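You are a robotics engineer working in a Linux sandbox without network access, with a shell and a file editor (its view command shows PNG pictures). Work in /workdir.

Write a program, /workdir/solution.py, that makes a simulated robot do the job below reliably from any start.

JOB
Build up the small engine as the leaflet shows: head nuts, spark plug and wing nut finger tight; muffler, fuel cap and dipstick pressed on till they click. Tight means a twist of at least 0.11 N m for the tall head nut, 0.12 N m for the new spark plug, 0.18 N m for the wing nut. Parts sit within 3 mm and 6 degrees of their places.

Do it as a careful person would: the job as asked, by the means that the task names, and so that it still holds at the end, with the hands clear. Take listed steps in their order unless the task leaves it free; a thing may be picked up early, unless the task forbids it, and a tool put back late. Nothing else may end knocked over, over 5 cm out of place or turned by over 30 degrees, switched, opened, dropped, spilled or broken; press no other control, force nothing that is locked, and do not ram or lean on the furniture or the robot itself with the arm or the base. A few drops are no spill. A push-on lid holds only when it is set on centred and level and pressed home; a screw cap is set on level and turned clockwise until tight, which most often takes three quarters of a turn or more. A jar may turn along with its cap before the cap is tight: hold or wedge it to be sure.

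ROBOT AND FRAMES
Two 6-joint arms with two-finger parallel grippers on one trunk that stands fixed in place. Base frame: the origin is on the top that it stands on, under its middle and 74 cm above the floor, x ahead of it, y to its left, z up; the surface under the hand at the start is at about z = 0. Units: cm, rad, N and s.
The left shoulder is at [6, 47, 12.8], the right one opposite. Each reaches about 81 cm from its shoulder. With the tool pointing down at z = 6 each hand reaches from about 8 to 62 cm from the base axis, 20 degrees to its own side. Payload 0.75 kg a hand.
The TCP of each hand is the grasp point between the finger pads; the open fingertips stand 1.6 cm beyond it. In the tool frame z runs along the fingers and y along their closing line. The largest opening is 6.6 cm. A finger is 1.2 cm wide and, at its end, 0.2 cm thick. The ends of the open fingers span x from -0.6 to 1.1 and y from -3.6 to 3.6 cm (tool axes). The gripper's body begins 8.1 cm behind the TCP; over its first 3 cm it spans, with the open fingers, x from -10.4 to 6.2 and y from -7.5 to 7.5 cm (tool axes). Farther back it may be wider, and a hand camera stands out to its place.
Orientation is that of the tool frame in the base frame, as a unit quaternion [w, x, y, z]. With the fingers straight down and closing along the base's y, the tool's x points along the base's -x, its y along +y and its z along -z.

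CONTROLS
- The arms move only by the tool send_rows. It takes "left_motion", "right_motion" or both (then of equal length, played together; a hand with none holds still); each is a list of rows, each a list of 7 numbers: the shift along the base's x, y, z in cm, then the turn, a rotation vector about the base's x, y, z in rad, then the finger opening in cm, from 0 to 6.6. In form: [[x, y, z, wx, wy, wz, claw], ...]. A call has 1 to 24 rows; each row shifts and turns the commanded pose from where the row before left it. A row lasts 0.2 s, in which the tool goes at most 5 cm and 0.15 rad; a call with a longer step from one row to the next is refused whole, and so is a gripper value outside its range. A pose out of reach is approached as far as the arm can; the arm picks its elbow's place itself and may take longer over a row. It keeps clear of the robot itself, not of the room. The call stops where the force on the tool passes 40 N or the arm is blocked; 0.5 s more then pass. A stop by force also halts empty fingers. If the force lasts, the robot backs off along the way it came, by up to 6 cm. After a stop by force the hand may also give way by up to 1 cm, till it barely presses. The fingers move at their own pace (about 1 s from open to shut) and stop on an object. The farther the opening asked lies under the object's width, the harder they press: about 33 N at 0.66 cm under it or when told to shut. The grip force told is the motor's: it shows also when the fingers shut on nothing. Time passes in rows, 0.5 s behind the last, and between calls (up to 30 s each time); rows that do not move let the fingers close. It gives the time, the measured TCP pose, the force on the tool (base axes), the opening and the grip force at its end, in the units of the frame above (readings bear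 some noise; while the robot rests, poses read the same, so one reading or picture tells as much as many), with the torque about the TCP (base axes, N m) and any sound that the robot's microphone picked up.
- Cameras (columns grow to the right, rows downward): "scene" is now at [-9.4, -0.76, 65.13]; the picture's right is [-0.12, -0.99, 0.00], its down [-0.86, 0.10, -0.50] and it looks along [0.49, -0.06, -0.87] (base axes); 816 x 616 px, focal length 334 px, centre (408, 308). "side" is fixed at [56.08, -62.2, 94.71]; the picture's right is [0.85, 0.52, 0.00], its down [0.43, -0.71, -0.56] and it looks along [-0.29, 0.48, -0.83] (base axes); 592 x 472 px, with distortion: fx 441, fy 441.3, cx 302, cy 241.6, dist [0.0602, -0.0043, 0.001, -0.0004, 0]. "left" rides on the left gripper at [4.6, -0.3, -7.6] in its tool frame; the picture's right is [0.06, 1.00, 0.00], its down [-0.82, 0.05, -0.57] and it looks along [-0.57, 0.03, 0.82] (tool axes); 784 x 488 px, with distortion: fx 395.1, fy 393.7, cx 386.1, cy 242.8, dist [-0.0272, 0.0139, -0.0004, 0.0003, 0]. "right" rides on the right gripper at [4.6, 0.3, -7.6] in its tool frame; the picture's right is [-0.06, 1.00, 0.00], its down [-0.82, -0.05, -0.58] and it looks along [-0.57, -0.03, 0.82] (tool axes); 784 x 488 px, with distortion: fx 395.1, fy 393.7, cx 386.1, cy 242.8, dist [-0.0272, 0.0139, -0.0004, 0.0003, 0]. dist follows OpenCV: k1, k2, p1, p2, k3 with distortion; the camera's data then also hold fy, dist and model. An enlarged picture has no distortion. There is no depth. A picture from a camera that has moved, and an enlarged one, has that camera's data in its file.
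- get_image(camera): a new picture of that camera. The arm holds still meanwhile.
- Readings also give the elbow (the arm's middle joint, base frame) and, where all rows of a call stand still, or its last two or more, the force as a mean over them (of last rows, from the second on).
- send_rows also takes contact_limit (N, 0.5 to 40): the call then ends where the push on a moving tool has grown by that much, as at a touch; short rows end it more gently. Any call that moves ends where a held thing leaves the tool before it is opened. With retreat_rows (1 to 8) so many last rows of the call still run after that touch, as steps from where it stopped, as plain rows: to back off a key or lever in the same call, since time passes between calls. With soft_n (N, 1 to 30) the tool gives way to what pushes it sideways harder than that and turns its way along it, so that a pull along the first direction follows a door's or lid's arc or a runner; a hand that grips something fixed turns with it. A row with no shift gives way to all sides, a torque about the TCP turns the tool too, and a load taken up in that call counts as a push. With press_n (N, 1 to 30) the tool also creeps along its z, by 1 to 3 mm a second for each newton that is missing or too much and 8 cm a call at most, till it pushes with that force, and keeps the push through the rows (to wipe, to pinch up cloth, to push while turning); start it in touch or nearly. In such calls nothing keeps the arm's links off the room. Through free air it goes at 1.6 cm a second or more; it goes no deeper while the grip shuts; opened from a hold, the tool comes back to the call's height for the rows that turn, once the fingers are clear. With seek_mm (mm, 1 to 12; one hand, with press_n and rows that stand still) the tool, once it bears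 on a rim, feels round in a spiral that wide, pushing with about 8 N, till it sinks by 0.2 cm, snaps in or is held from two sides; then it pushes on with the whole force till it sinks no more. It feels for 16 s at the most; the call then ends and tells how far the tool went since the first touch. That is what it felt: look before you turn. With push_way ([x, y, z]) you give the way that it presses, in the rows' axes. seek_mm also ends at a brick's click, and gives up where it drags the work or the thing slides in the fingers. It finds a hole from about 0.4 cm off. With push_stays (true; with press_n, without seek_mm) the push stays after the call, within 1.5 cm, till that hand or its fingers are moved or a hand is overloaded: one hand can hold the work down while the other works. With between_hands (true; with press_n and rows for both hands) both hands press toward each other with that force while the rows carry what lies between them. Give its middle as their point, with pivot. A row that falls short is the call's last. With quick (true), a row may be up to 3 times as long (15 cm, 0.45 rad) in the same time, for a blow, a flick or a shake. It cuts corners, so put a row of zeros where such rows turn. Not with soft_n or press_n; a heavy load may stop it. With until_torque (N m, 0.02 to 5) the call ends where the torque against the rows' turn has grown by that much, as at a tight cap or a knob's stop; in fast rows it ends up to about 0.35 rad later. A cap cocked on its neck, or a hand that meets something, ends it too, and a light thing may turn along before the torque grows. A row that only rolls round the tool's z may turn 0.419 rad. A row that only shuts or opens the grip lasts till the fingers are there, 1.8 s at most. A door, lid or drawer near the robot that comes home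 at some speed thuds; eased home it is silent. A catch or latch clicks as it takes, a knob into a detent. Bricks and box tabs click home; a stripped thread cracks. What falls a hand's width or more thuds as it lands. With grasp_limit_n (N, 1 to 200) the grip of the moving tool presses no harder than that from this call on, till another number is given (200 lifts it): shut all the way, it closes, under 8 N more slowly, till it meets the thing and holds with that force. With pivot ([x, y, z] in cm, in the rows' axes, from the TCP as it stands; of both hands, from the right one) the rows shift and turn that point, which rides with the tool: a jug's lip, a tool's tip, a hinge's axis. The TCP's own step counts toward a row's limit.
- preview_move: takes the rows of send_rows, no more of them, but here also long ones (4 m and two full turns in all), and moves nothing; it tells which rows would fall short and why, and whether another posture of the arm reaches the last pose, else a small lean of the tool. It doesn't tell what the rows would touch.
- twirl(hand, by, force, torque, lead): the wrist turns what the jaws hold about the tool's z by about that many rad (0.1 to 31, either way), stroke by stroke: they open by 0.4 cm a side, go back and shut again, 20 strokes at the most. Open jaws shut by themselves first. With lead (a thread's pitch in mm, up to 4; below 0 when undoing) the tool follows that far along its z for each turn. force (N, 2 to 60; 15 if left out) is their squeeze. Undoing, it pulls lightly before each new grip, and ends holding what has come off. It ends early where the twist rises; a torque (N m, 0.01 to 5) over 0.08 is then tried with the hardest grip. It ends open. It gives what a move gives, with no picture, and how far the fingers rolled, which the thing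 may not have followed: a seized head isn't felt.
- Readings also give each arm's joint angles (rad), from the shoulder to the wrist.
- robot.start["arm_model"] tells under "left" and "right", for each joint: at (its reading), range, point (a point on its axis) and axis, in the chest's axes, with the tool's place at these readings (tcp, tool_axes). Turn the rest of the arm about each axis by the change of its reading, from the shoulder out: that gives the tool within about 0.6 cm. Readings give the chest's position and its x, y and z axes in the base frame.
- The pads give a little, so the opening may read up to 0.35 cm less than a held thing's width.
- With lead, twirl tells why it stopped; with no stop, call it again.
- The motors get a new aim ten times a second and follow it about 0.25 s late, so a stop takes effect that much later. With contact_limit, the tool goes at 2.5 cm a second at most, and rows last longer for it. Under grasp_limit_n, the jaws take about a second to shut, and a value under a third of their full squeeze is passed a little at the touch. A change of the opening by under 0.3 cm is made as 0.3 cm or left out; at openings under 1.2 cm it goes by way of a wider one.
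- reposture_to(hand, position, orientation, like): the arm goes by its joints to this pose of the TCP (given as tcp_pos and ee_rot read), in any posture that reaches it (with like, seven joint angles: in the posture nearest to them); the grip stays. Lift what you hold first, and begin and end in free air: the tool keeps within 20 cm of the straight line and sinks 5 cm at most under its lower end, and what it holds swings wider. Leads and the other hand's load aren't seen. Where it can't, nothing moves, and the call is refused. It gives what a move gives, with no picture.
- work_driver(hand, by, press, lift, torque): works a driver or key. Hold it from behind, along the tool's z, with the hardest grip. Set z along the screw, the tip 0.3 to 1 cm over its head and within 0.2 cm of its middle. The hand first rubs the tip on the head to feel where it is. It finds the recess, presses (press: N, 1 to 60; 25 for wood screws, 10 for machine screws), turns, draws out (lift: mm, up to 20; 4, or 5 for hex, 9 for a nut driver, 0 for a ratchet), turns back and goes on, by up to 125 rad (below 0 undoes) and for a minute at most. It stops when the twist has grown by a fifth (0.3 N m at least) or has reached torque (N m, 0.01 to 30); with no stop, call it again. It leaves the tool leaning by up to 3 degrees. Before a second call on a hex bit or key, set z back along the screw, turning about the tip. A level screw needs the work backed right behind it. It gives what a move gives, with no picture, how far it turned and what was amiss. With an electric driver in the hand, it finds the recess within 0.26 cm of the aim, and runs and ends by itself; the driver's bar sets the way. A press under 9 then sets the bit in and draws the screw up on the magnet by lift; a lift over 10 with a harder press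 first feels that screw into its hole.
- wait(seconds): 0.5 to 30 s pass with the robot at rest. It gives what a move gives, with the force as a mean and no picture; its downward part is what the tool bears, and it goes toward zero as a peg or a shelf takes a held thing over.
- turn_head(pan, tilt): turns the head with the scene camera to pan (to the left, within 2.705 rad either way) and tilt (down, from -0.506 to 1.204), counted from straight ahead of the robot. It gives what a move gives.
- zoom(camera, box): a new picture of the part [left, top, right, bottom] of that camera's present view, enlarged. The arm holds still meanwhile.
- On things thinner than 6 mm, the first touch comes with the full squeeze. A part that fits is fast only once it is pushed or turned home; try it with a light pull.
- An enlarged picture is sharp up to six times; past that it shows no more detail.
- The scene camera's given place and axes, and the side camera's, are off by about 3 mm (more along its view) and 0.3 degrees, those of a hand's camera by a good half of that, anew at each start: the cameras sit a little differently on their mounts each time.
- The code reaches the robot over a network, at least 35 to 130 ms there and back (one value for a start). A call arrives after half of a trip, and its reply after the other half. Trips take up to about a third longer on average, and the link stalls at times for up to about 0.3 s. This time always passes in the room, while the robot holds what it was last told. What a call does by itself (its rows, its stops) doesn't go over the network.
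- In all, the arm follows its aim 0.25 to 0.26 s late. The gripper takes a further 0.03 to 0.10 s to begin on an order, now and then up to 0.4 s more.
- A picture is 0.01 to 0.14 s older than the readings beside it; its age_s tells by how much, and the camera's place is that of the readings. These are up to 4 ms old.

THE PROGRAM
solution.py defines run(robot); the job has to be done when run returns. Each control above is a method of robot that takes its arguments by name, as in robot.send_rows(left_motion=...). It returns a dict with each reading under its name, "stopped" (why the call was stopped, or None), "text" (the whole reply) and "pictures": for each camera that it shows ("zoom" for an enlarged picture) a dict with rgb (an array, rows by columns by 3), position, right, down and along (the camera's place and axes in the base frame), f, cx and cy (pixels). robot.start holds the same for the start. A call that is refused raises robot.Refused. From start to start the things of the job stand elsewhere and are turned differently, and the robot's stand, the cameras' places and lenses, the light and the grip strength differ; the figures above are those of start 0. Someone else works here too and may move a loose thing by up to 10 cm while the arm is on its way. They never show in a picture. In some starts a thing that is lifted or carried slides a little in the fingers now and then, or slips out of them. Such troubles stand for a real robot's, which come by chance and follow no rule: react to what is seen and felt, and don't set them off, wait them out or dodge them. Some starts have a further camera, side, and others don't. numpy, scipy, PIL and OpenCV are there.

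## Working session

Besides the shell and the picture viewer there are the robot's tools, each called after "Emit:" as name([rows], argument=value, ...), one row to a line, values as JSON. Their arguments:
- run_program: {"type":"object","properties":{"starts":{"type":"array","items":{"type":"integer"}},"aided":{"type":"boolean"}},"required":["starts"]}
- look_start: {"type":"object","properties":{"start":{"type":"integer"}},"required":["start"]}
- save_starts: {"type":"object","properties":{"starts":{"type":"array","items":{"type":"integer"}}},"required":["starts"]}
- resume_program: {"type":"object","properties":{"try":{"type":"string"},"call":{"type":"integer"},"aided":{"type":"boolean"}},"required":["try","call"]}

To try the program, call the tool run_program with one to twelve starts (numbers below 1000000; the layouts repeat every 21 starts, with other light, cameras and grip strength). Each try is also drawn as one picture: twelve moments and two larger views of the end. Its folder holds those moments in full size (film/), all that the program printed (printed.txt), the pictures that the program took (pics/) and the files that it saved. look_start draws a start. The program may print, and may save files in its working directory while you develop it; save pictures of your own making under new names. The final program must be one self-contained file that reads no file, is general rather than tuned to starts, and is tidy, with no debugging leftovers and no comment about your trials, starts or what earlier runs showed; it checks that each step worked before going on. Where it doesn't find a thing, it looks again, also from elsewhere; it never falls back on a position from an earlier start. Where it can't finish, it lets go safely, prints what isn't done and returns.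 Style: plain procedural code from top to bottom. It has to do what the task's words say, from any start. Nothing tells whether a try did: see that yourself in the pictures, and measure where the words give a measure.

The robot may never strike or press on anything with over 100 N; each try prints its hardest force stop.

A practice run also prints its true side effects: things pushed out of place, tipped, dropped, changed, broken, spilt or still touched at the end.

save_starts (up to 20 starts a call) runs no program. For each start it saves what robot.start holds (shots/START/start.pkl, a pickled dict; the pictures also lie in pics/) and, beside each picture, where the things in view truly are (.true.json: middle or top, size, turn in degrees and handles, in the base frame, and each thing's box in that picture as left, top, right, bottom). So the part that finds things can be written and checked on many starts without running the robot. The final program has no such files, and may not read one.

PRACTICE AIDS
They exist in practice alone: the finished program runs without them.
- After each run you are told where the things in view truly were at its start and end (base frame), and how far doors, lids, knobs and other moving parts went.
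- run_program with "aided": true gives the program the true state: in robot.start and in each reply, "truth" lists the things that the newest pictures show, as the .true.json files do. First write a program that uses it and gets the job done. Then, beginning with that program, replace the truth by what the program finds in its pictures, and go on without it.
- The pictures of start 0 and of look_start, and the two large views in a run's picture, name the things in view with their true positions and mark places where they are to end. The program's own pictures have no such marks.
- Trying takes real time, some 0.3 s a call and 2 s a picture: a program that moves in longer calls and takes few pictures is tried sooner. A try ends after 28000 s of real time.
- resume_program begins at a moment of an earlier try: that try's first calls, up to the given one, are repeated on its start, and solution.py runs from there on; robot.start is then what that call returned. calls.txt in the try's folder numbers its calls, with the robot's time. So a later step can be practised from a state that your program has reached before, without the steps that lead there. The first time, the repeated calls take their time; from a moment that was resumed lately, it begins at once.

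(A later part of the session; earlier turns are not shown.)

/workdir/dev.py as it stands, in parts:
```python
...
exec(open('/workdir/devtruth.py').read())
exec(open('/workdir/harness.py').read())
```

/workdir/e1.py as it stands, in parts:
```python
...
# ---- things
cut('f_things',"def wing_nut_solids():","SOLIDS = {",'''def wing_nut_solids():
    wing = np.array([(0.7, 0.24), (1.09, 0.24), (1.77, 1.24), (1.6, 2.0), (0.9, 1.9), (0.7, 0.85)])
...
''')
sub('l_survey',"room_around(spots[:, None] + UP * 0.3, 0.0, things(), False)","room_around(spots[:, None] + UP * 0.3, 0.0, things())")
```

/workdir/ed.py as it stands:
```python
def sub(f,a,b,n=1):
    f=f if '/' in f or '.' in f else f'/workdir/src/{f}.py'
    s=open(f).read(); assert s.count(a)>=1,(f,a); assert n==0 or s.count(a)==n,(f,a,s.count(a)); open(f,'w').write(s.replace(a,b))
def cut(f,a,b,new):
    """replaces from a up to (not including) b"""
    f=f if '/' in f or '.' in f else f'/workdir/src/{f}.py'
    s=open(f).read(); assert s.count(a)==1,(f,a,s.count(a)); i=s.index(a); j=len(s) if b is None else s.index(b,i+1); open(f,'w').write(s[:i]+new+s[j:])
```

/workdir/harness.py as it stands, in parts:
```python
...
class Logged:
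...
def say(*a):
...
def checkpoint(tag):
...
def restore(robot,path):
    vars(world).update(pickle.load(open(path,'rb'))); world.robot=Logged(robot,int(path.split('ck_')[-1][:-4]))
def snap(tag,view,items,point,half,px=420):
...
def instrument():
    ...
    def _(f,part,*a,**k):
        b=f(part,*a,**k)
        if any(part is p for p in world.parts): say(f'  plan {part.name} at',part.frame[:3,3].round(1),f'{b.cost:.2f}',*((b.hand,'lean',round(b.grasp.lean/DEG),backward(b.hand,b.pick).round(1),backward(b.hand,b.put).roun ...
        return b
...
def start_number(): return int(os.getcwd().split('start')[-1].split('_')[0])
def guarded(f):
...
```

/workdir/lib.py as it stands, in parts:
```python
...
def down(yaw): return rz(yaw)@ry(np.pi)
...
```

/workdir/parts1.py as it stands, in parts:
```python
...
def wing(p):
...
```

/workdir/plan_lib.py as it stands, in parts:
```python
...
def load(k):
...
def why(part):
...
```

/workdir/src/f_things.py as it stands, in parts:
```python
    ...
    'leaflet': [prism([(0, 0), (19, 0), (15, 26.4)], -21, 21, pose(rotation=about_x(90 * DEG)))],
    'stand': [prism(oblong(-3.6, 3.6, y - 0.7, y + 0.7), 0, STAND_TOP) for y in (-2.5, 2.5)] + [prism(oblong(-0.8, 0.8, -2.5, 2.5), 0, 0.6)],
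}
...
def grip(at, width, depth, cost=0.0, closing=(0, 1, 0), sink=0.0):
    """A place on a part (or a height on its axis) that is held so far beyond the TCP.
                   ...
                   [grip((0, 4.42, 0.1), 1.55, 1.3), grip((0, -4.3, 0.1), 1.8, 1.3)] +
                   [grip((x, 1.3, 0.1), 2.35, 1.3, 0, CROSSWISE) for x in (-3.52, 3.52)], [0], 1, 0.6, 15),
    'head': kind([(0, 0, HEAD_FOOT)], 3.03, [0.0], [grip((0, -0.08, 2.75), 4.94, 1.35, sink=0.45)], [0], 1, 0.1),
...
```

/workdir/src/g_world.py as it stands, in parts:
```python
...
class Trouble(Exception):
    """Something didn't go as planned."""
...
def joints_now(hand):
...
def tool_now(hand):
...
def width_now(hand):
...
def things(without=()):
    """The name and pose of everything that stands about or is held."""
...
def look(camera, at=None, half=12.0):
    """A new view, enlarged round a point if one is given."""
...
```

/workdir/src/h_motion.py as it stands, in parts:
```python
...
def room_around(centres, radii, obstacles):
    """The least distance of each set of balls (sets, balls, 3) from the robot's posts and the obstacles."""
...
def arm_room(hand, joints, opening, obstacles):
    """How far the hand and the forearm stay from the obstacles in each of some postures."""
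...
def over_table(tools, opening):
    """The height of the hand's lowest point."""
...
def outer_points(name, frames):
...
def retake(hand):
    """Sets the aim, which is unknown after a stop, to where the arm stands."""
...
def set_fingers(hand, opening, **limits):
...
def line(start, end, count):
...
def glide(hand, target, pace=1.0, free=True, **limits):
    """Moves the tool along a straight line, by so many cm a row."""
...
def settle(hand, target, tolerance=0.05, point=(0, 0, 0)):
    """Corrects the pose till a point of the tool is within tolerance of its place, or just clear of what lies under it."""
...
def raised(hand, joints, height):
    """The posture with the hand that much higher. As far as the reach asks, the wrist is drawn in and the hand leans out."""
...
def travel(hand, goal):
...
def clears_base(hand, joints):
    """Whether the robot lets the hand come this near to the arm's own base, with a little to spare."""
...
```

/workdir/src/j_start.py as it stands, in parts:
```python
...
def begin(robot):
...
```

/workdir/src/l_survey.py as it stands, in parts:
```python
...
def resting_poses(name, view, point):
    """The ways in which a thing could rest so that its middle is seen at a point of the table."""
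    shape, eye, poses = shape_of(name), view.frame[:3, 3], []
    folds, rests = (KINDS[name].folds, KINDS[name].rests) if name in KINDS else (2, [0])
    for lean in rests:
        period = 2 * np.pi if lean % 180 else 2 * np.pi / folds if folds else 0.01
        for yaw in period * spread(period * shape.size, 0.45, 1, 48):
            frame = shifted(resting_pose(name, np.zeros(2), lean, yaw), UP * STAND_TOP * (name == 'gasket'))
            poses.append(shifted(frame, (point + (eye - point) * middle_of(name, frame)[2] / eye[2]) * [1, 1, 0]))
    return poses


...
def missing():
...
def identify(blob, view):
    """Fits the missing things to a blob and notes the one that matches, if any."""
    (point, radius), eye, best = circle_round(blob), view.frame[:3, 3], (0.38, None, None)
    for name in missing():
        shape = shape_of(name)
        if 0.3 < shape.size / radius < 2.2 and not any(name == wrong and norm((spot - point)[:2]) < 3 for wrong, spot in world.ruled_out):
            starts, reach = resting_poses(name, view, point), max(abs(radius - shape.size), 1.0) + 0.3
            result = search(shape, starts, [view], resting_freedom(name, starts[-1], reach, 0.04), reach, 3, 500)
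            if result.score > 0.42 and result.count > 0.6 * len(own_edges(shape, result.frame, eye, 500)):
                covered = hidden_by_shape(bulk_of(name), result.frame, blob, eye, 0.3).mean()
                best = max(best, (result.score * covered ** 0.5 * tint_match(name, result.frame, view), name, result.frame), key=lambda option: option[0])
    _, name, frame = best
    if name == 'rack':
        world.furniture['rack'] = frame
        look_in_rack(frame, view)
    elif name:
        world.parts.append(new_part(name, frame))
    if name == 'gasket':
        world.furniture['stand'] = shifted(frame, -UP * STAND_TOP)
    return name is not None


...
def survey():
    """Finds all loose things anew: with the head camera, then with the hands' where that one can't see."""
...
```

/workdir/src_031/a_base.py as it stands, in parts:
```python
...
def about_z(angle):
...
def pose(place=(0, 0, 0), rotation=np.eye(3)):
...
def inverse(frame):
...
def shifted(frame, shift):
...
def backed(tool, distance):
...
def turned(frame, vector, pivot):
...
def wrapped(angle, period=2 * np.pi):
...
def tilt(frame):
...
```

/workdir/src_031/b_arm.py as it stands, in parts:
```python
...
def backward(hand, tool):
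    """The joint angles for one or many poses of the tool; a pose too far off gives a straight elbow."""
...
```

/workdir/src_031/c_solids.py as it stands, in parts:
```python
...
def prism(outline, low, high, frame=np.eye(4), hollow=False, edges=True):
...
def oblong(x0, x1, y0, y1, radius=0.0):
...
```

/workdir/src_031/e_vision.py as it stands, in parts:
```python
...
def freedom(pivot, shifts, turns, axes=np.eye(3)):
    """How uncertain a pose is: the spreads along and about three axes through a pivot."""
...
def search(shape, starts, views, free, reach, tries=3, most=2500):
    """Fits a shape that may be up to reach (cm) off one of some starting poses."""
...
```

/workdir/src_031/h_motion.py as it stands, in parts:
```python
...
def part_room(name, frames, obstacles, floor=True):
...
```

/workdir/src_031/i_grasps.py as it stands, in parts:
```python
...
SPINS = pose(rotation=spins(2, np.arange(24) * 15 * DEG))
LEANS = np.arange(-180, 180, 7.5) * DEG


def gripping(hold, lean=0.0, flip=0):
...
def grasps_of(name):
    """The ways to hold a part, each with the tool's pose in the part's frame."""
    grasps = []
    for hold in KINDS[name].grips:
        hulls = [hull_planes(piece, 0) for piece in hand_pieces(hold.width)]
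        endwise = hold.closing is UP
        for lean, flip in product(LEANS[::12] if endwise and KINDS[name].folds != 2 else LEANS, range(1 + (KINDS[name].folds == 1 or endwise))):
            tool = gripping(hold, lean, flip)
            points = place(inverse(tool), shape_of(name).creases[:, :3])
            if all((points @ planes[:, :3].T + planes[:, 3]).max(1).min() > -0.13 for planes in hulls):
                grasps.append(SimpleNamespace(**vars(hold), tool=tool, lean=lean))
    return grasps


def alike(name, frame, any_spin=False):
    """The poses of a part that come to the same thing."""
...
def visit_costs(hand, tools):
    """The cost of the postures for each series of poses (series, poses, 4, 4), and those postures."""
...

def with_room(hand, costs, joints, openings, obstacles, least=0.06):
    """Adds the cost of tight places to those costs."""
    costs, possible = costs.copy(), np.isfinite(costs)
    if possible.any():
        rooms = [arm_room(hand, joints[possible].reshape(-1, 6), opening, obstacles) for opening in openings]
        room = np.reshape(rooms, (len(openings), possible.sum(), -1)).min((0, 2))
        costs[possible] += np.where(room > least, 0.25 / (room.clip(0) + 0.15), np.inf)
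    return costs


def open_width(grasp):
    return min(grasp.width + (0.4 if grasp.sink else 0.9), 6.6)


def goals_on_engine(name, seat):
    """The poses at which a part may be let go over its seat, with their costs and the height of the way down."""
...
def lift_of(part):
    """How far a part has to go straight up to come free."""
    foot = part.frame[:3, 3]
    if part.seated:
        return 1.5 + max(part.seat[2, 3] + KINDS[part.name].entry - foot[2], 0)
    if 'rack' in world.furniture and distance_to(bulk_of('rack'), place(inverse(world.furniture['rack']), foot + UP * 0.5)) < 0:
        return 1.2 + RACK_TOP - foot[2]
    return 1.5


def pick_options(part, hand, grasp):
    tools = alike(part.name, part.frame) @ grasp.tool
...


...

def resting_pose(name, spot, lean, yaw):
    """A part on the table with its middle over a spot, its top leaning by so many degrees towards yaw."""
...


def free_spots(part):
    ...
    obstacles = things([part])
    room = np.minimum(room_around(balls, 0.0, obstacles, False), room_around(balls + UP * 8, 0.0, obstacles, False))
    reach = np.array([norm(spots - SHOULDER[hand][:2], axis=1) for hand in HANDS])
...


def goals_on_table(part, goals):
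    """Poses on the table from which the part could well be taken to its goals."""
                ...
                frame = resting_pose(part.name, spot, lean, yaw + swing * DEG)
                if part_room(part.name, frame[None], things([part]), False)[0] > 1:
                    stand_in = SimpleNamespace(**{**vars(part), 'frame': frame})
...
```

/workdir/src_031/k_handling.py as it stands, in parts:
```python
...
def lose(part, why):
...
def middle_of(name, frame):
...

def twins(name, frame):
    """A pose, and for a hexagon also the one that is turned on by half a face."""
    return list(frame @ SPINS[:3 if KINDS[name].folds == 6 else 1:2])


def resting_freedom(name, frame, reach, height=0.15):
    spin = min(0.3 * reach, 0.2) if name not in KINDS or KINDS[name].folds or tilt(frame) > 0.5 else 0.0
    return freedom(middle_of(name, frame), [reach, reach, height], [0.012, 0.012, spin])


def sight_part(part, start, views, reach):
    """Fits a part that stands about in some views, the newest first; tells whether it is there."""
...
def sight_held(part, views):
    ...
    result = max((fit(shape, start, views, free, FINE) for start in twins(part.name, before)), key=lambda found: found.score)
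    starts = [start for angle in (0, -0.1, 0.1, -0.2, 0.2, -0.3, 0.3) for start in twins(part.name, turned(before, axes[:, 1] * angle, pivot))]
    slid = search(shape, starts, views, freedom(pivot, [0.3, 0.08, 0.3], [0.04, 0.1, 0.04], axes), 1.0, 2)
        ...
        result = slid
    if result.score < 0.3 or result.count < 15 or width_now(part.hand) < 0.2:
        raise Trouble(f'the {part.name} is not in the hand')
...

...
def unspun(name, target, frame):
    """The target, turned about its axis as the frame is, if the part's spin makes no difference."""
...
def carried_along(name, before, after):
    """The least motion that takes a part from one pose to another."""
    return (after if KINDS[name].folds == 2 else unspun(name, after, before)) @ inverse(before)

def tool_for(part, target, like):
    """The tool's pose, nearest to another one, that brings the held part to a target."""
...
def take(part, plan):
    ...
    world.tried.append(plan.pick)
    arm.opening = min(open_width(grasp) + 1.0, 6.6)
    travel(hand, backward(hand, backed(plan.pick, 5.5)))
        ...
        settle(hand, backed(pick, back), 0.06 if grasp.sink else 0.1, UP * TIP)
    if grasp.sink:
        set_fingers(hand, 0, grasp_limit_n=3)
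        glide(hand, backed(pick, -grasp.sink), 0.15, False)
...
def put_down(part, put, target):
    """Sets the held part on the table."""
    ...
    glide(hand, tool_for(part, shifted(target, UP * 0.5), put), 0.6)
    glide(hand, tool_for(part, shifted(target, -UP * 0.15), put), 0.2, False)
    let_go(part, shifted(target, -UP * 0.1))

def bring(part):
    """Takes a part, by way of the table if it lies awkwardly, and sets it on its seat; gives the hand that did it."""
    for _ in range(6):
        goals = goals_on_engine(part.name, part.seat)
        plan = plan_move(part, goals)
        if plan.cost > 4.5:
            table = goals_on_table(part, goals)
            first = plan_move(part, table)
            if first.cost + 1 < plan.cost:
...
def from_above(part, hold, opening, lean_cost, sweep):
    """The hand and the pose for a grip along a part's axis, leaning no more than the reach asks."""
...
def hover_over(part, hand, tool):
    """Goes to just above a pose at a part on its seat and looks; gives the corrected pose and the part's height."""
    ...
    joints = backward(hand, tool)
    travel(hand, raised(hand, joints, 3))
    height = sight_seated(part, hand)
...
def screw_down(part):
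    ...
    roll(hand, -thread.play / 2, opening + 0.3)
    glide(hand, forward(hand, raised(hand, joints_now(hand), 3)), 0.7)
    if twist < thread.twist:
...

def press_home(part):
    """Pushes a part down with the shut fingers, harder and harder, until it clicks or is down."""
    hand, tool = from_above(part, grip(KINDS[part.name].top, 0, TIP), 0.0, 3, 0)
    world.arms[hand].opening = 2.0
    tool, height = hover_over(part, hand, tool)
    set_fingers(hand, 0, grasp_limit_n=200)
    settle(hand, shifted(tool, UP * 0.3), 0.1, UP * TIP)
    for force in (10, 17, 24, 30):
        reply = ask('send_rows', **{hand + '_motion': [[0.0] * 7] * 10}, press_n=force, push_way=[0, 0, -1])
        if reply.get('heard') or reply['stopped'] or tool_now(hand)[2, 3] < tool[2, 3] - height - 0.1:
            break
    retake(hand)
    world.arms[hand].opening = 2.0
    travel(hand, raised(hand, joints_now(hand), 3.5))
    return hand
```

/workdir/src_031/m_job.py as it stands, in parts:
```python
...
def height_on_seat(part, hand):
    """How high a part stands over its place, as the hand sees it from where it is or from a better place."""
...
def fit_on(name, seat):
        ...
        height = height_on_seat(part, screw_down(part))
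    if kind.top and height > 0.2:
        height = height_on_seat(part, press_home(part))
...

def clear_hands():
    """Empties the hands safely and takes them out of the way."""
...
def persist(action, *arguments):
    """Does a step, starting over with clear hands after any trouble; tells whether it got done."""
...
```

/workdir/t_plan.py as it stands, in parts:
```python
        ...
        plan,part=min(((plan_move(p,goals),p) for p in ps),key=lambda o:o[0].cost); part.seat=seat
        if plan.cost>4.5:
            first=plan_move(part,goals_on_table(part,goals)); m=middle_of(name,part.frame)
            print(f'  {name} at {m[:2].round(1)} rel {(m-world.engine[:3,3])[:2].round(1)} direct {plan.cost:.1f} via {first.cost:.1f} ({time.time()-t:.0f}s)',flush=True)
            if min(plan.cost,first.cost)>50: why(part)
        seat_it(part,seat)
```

View /workdir/v/a.png

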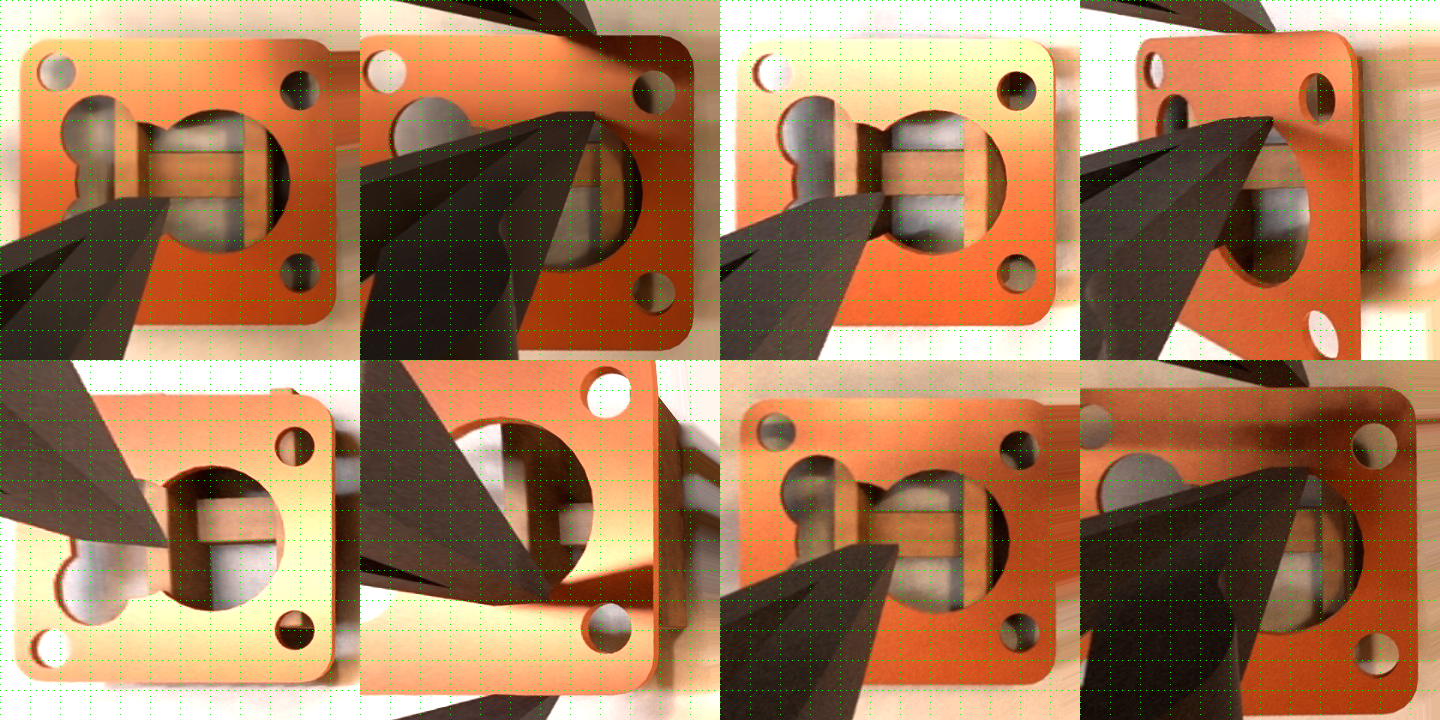

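```bash
cd /workdir && cat > e2.py <<'E'
from ed import *
sub('f_things',"[prism(oblong(-3.6, 3.6, y - 0.7, y + 0.7), 0, STAND_TOP) for y in (-2.5, 2.5)]","[prism(oblong(-4.8, 4.8, y - 0.42, y + 0.42), 0, STAND_TOP) for y in (-1.8, 2.55)]")
sub('f_things',"prism(oblong(-0.8, 0.8, -2.5, 2.5), 0, 0.6)","prism(oblong(-0.8, 0.8, -1.8, 2.5), 0, 0.6)")
sub('f_things',"grip((x, 1.3, 0.1), 2.35, 1.3, 0, CROSSWISE)","grip((x, 1.15, 0.1), 2.35, 1.3, 0, CROSSWISE)")
cut('i_grasps',"def with_room(","def open_width(",'''def room_cost(hand, costs, joints, openings, obstacles):
    """What the tight places add to some costs; from TOO_TIGHT on, the hand would touch something."""
    added, possible = np.full(len(costs), np.inf), np.isfinite(costs)
    if possible.any():
        rooms = [arm_room(hand, joints[possible].reshape(-1, 6), opening, obstacles) for opening in openings]
        room = np.reshape(rooms, (len(openings), possible.sum(), -1)).min((0, 2))
        added[possible] = 0.3 / (room.clip(0) + 0.15) - 10 * room.clip(max=0)
    return added


def with_room(hand, options, openings, obstacles):
    added = room_cost(hand, options.costs, options.joints, openings, obstacles)
    return np.where(added < TOO_TIGHT, options.costs + added, np.inf)


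''')
sub('i_grasps',"LEANS = np.arange(-180, 180, 7.5) * DEG\n","LEANS = np.arange(-180, 180, 7.5) * DEG\nTOO_TIGHT = 1.5\n")
sub('i_grasps',"    return 1.5\n","    return 1.1 if part.frame[2, 3] < STAND_TOP - 0.4 or tilt(part.frame) > 0.5 else 1.5\n")
cut('i_grasps',"def pick_options(","def resting_pose(",'''def pick_frames(part):
    """The frames of a part that a grasp may be applied to; of one that lies, the first is rolled level."""
    x, y, z = part.frame[2, :3]
    return alike(part.name, part.frame @ pose(rotation=about_z(wrapped(np.arctan2(-x, y), np.pi) * (abs(z) < 0.8))))


def pick_options(part, hand, hold, tools):
    """Rates some poses of the tool for a pick; each is first raised as far as the table asks."""
    index = np.nonzero((tools[:, 2, 2] < -0.4) & (np.abs(tools[:, 2, 1]) < 0.45))[0]
    rises = (-over_table(tools[index], open_width(hold))).clip(0)
    tools = shifted(tools[index], rises[:, None] * UP)
    costs, joints = visit_costs(hand, np.stack([backed(tools, 5.5), backed(tools, 2), tools, shifted(tools, UP * lift_of(part))], 1))
    costs += hold.cost + 1.5 * (tools[:, 2, 2] + 1) + 6 * tools[:, 2, 1] ** 2 + np.where(hold.depth + rises < TIP - 0.12, 2 * rises, np.inf)
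    for tried in world.tried:
        unlike = norm(tools[:, :3, 2] - tried[:3, 2], axis=1) + norm(np.cross(tools[:, :3, 1], tried[:3, 1]), axis=1)
        costs += 0.8 * (unlike < 0.3) * (norm(tools[:, :3, 3] - tried[:3, 3], axis=1) < 3)
    return SimpleNamespace(tools=tools, costs=costs, joints=joints, index=index)


def put_options(goals, hand, grip, opening):
    tools = goals.frames @ grip
    index = np.nonzero((tools[:, 2, 2] < 0.15) & (np.abs(tools[:, 2, 1]) < 0.45))[0]
    tools, rises = tools[index], goals.rises[index, None] * UP
    costs, joints = visit_costs(hand, np.stack([shifted(tools, rises), shifted(tools, rises / 2), tools, backed(tools, 2.5)], 1))
    costs += goals.costs[index] + 1.5 * (tools[:, 2, 2] + 1) + np.where(over_table(tools, opening) > -0.3, 0, np.inf)
    return SimpleNamespace(tools=tools, costs=costs, joints=joints, index=index)


def odd_grasps(part):
    """Grasps a little askew that get at a part in a tight place, found by trial and error."""
    random, obstacles, frames, grasps = np.random.default_rng(len(world.tried)), things([part]), pick_frames(part), []
    for hand, hold in product(HANDS, KINDS[part.name].grips):
        square = np.array([grasp.tool for grasp in grasps_of(part.name) if grasp.at is hold.at])
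        spin, choice = np.mgrid[:len(frames), :len(square)].reshape(2, -1)
        askew, best = np.zeros((len(spin), 3)), []
        for scatter in (0.8, 0.5, 0.3, 0.15):
            askew = (askew + random.normal(0, scatter, askew.shape)).clip(-1, 1)
            bent = pose(UP * hold.depth, Rotation.from_rotvec(askew * [0.2, 0.1, 0.4]).as_matrix())
            tools = square[choice] @ backed(bent, hold.depth)
            picks = pick_options(part, hand, hold, frames[spin] @ tools)
            costs = picks.costs + room_cost(hand, picks.costs, picks.joints, [open_width(hold)], obstacles)
            order = np.argsort(costs + 0.4 * askew[picks.index, 2] ** 2)[:min(12, np.isfinite(costs).sum())]
            best = picks.index[order].repeat(10)
            if not len(best):
                break
            spin, choice, askew = spin[best], choice[best], askew[best]
        grasps += [SimpleNamespace(**vars(hold), tool=tools[k]) for k in best[:30:10]]
    return grasps


def plan_move(part, goals, more_grasps=()):
    """The best grasp to take a part from where it is to one of some goals."""
    obstacles, frames, options = things([part]), pick_frames(part), []
    for hand, grasp in product(HANDS, [*grasps_of(part.name), *more_grasps]):
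        picks = pick_options(part, hand, grasp, frames @ grasp.tool)
        if np.isfinite(picks.costs).any() and grasp.cost < goals.dearest:
            puts = put_options(goals, hand, grasp.tool, open_width(grasp))
            options.append((picks.costs.min() + puts.costs.min(initial=np.inf), hand, grasp, picks, puts))
    best = SimpleNamespace(cost=np.inf)
    for bound, hand, grasp, picks, puts in sorted(options, key=lambda option: option[0]):
        if bound + 0.3 >= best.cost:
            break
        pick_costs = with_room(hand, picks, [open_width(grasp)], obstacles)
        if pick_costs.min() + puts.costs.min() < best.cost:
            put_costs = with_room(hand, puts, [grasp.width, min(grasp.width + KINDS[part.name].spread, 6.6)], obstacles)
            while pick_costs.min() + put_costs.min() < best.cost and not clears_base(hand, picks.joints[pick_costs.argmin(), 2]):
                pick_costs[pick_costs.argmin()] = np.inf
            if pick_costs.min() + put_costs.min() < best.cost:
                best = SimpleNamespace(cost=pick_costs.min() + put_costs.min(), hand=hand, grasp=grasp,
                                       pick=picks.tools[pick_costs.argmin()], put=puts.tools[put_costs.argmin()],
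                                       goal=puts.index[put_costs.argmin()])
    return best


''')
sub('i_grasps',"tool=tool, lean=lean))","tool=tool))")
sub('i_grasps',"room_around(balls, 0.0, obstacles, False), room_around(balls + UP * 8, 0.0, obstacles, False))","room_around(balls, 0.0, obstacles), room_around(balls + UP * 8, 0.0, obstacles))")
sub('i_grasps',"if part_room(part.name, frame[None], things([part]), False)[0] > 1:","if room_around(outer_points(part.name, frame[None]), 0.0, things([part]))[0] > 1:")
sub('harness.py',"'lean',round(b.grasp.lean/DEG),","'lean',round(np.arccos(-b.grasp.tool[2,2])/DEG),b.grasp.at,")
# ---- handling
cut('k_handling',"def twins(","def resting_freedom(",'''def twins(name, frame):
    """A pose and those easily taken for it: a hexagon turned on by half a face, a wing nut rolled onto a wing."""
    angles = {6: (0, 30), 2: (0, 20, -20)}.get(KINDS[name].folds if name in KINDS else 1, (0,))
    return [frame @ pose(rotation=about_z(angle * DEG)) for angle in angles]


''')
cut('k_handling',"    starts = [start for angle in (0, -0.1","    if result.score < 0.3 or",'''    swings = [(0, angle, 0) for angle in (0, -0.1, 0.1, -0.2, 0.2, -0.3, 0.3)] + [(0, 0, angle) for angle in (-0.15, 0.15, -0.3, 0.3)]
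    starts = [start for swing in swings for start in twins(part.name, turned(before, axes @ swing, pivot))]
    slid = search(shape, starts, views, freedom(pivot, [0.3, 0.08, 0.3], [0.04, 0.1, 0.06], axes), 1.0, 2)
    if slid.score > result.score + 0.08 + 0.1 * (result.score > 0.5) and slid.count > 0.7 * result.count:
        result = slid
''')
sub('k_handling',"(after if KINDS[name].folds == 2 else unspun(name, after, before))","(after if KINDS[name].folds == 2 and tilt(before) < 0.5 else unspun(name, after, before))")
cut('k_handling',"    arm.opening = min(open_width(grasp) + 1.0, 6.6)","    if grasp.sink:\n        set_fingers",'''    arm.opening = min(open_width(grasp) + 0.5, 6.6)
    travel(hand, backward(hand, backed(plan.pick, 5.5)))
    views = []
    for back in (2.8, 0.8, 0):
        views.insert(0, look(hand))
        if not sight_part(part, start, views, 1.5):
            world.tried.pop()
            world.ruled_out.append((part.name, middle_of(part.name, start)))
            lose(part, 'is not where it was')
        pick = carried_along(part.name, start, part.frame) @ plan.pick
        drift = UP * (part.frame[2, 3] - start[2, 3])
        way_in = backward(hand, shifted(line(backed(pick, 4), pick, 4), -drift))
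        if back > 1 and arm_room(hand, way_in, open_width(grasp), things([part])).min() < -0.1:
            part.frame = shifted(part.frame, -drift)
            return False
        arm.opening = open_width(grasp)
        glide(hand, backed(pick, back), 0.8, back > 1)
        settle(hand, backed(pick, back), 0.06 if grasp.sink else 0.1, UP * TIP)
    if (tool_now(hand) - pick)[2, 3] > 0.35:
        raise Trouble(f'the fingers do not get down to the {part.name}')
''')
sub('k_handling',"    glide(hand, tool_for(part, shifted(target, -UP * 0.15), put), 0.2, False)\n","    down = tool_for(part, shifted(target, -UP * 0.15), put)\n    glide(hand, shifted(down, UP * max(-over_table(down, width_now(hand) + 1), 0)), 0.2, False)\n")
sub('k_handling',"if plan.cost > 4.5:","if plan.cost > 4.0:")
sub('k_handling',"first = plan_move(part, table)","first = plan_move(part, table, odd_grasps(part))")
sub('k_handling',"travel(hand, raised(hand, joints, 3))","travel(hand, raised(hand, joints, 2.6))")
sub('k_handling',"raised(hand, joints_now(hand), 3)), 0.7)","raised(hand, joints_now(hand), 2.8)), 0.7)")
cut('k_handling',"def press_home(",None,'''def press_home(part):
    """Pushes a part down with the shut fingers, harder and harder, until it clicks; a valve only until it is down."""
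    kind = KINDS[part.name]
    hand, tool = from_above(part, grip(kind.top, 0, TIP), 0.0, 3, 0)
    world.arms[hand].opening = 2.0
    tool, height = hover_over(part, hand, tool)
    set_fingers(hand, 0, grasp_limit_n=200)
    settle(hand, shifted(tool, UP * 0.3), 0.1, UP * TIP)
    for force in (10, 17, 24, 30):
        reply = ask('send_rows', **{hand + '_motion': [[0.0] * 7] * 10}, press_n=force, push_way=[0, 0, -1])
        if world.clicked or reply['stopped'] or tool_now(hand)[2, 3] < tool[2, 3] - height - (0.8 if kind.stop else 0):
            break
    retake(hand)
    world.arms[hand].opening = 2.0
    travel(hand, raised(hand, joints_now(hand), 3.5))
    return hand
''')
# ---- survey, job
sub('l_survey',"not any(name == wrong and norm((spot - point)[:2]) < 3 for wrong, spot in world.ruled_out)","sum(name == wrong and norm((spot - point)[:2]) < 3 for wrong, spot in world.ruled_out) < 2")
sub('l_survey',"            poses.append(shifted(frame, (point + (eye - point) * middle_of(name, frame)[2] / eye[2]) * [1, 1, 0]))",
"            frame = shifted(frame, (point + (eye - point) * middle_of(name, frame)[2] / eye[2]) * [1, 1, 0])\n            poses += twins(name, frame) if folds == 2 and lean else [frame]")
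cut('m_job',"    if kind.top and height > 0.2:","def clear_hands(",'''    if kind.top and (not world.clicked if kind.stop else height > 0.2):
        height = height_on_seat(part, press_home(part))
    if kind.top and kind.stop and not world.clicked:
        raise Trouble(f'the {name} has not clicked')
    if height > 0.25 + 0.3 * world.clicked:
        raise Trouble(f'the {name} stands too high')
    world.tried, world.clicked = [], False


def set_aside(part):
    """Sets a held part on a free spot of the table."""
    table = goals_on_table(part, goals_on_engine(part.name, part.seat))
    table.costs, opening = table.costs.clip(max=10), width_now(part.hand) + 1
    puts = put_options(table, part.hand, inverse(part.in_hand), opening)
    costs = with_room(part.hand, puts, [opening], things([part]))
    if np.isfinite(costs).any():
        put_down(part, puts.tools[costs.argmin()], table.frames[puts.index[costs.argmin()]])
    else:
        put_down(part, world.tried[-1], part.frame)


''')
sub('m_job',"range(6):\n        try","range(8):\n        try")
sub('harness.py',"vars(world).update(pickle.load(open(path,'rb'))); world.robot","world.clicked=False; vars(world).update(pickle.load(open(path,'rb'))); world.robot")
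sub('t_plan.py',"plan.cost>4.5","plan.cost>4.0"); sub('t_plan.py',"goals_on_table(part,goals));","goals_on_table(part,goals),odd_grasps(part));"); sub('t_plan.py',"            if min(plan.cost,first.cost)>50: why(part)\n","")
E
python3 e2.py && (python3 t_plan.py 0 1 2 3 4 5 6 7 8 9 > v/p1.txt 2>&1 & python3 t_plan.py 10 11 12 13 14 15 16 17 18 19 > v/p2.txt 2>&1; wait; cat v/p1.txt v/p2.txt)
```

```text
start 0 engine [32.1  2.7]
  pan at [50.  6.] rel [17.9  3.2] direct inf via inf (1s)
start 1 engine [32.2 -2.7]
  head nut at [48.  -6.6] rel [15.8 -4. ] direct inf via 2.1 (4s)
  head nut at [42.3 -5.4] rel [10.1 -2.8] direct inf via 4.3 (6s)
  muffler at [55.1 25.4] rel [22.9 28.1] direct inf via 2.2 (6s)
start 2 engine [32.   2.7]
  exhaust valve at [  5.5 -31.8] rel [-26.5 -34.6] direct 5.3 via 2.2 (28s)
  dowel sleeve at [41.4  1.6] rel [ 9.4 -1.2] direct inf via 3.8 (23s)
  head at [52.8  3.9] rel [20.8  1.2] direct inf via 1.1 (1s)
start 3 engine [31.9  2. ]
  head nut at [ 15.9 -39.6] rel [-16.  -41.6] direct inf via 2.6 (4s)
  muffler at [42.3 39.6] rel [10.4 37.6] direct inf via 1.8 (7s)
start 4 engine [32.3  7.1]
  head nut at [47.6 -2.7] rel [15.3 -9.8] direct 4.1 via 2.8 (4s)
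start 5 engine [32.1 -7.3]
  head at [20.4 33.1] rel [-11.7  40.4] direct inf via 0.5 (1s)
  muffler at [26.8 20.5] rel [-5.3 27.8] direct inf via 1.8 (7s)
start 6 engine [27.   2.6]
  exhaust valve at [42.1 -7.1] rel [15.1 -9.8] direct inf via 2.2 (19s)
start 7 engine [31.6  2.9]
  intake valve at [ 23.1 -17.3] rel [ -8.5 -20.2] direct 4.3 via 2.8 (36s)
  head nut at [44.7 -1.8] rel [13.  -4.7] direct 4.1 via 3.0 (5s)
  pan at [52.9  8.1] rel [21.3  5.2] direct inf via inf (1s)
start 8 engine [31.4 -7.5]
  exhaust valve at [48.1 -5.1] rel [16.7  2.5] direct 5.3 via 2.1 (22s)
  wing nut at [ 35.1 -20.5] rel [  3.7 -12.9] direct inf via 4.3 (8s)
  muffler at [46.7 38.6] rel [15.3 46.2] direct inf via 1.8 (7s)
start 9 engine [31.8  2.4]
  intake valve at [20.2  2.4] rel [-11.6  -0. ] direct inf via 3.7 (29s)
  exhaust valve at [ 43.3 -38.6] rel [ 11.5 -41. ] direct 4.6 via 1.9 (30s)
  head nut at [22.  -0.6] rel [-9.8 -3. ] direct 4.0 via 3.8 (4s)
  muffler at [31.1 32.2] rel [-0.7 29.8] direct inf via 2.0 (6s)
start 10 engine [31.5 -7.6]
  head nut at [ 30.4 -24.6] rel [ -1.1 -17.1] direct inf via 4.5 (3s)
start 11 engine [32.2  2.2]
  intake valve at [ 38.8 -31.7] rel [  6.6 -33.9] direct 4.2 via 2.7 (19s)
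  head nut at [ 39.5 -11.2] rel [  7.3 -13.4] direct inf via 3.1 (6s)
  wing nut at [ 33.9 -10.2] rel [  1.7 -12.3] direct inf via 5.6 (12s)
start 12 engine [27.3  2.6]
start 13 engine [32.   2.5]
  exhaust valve at [ 40.7 -20.6] rel [  8.7 -23.1] direct 4.7 via 2.6 (36s)
  pan at [47.7  9.9] rel [15.6  7.4] direct inf via inf (1s)
start 14 engine [32.2  2.1]
  head nut at [20.6  6.6] rel [-11.6   4.5] direct inf via 3.5 (4s)
  head nut at [49.4 -4.5] rel [17.2 -6.6] direct inf via 2.6 (3s)
  wing nut at [22.4 -7.8] rel [-9.8 -9.9] direct inf via 4.3 (9s)
  muffler at [38.1 53.1] rel [ 5.9 51. ] direct 4.5 via 2.0 (6s)
start 15 engine [32.4 -2.8]
  head nut at [17.7 -5.4] rel [-14.6  -2.6] direct inf via 2.9 (7s)
  muffler at [28.4 42.6] rel [-4.  45.4] direct inf via 2.0 (8s)
start 16 engine [32.3  2.4]
  intake valve at [46.3 10.2] rel [14.   7.8] direct inf via 2.2 (28s)
  exhaust valve at [53.2  4. ] rel [20.8  1.5] direct 5.4 via 2.7 (31s)
  muffler at [49.9 42.2] rel [17.5 39.8] direct inf via 1.8 (9s)
start 17 engine [32.   2.4]
  intake valve at [ 41.7 -12.1] rel [  9.8 -14.5] direct 5.4 via 2.7 (32s)
  head nut at [ 20.8 -11.8] rel [-11.2 -14.2] direct inf via 2.2 (6s)
  head nut at [51.5 -2.3] rel [19.5 -4.7] direct inf via 2.8 (5s)
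start 18 engine [31.9  2.2]
  wing nut at [  5.5 -35.3] rel [-26.5 -37.5] direct inf via 3.2 (3s)
start 19 engine [26.8  7.6]
  head nut at [32.3 -5.8] rel [  5.5 -13.5] direct inf via 3.3 (7s)
```

```bash
cd /workdir && cat >> harness.py <<'E'
def pull(name,k=0):
    seat=KINDS[name].seats[k]; say('STEP pull',name)
    try:
        if name in missing(): survey()
        ps=[p for p in world.parts if p.name==name and not p.seated]
        if not ps: raise Trouble('none')
        part=min(ps,key=lambda p:norm((middle_of(name,p.frame)-world.engine[:3,3])[:2])); part.seat=seat
        height_on_seat(part,bring(part)); world.tried=[]; checkpoint('pulled')
    except Exception as e: say('TROUBLE',e,[f'{q.name}:{q.lineno}' for q in traceback.extract_tb(e.__traceback__) if q.name!='_'][1:]); raise
def some(todo):
    steps=[(name,seat) for name,kind in KINDS.items() for seat in kind.seats]
    for t in todo[start_number()%21]:
        if not (persist(fit_on,*steps[t]) if isinstance(t,int) else persist(pull,*t)): print('gave up at',t); break
    persist(clear_hands)
E
cat > mk2.sh <<'E'
#!/bin/bash
cat > /workdir/solution.py <<F
import sys; sys.path.insert(0,'/workdir')
exec(open('/workdir/dev.py').read())
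W,N=('wing nut',),('head nut',2)
def job(robot): begin(Logged(robot)); persist(get_ready) and some($1)
def run(robot):
    instrument()
    guarded(lambda: job(robot))
F
E
chmod +x mk2.sh; ./mk2.sh "{8:[W,17,18],11:[N,W,17],14:[W,16,17,18],18:[W,18,17],1:[N,18,17],9:[0,N,18],2:[2,3,4,5,10]}"
```

```text
(no output)
```

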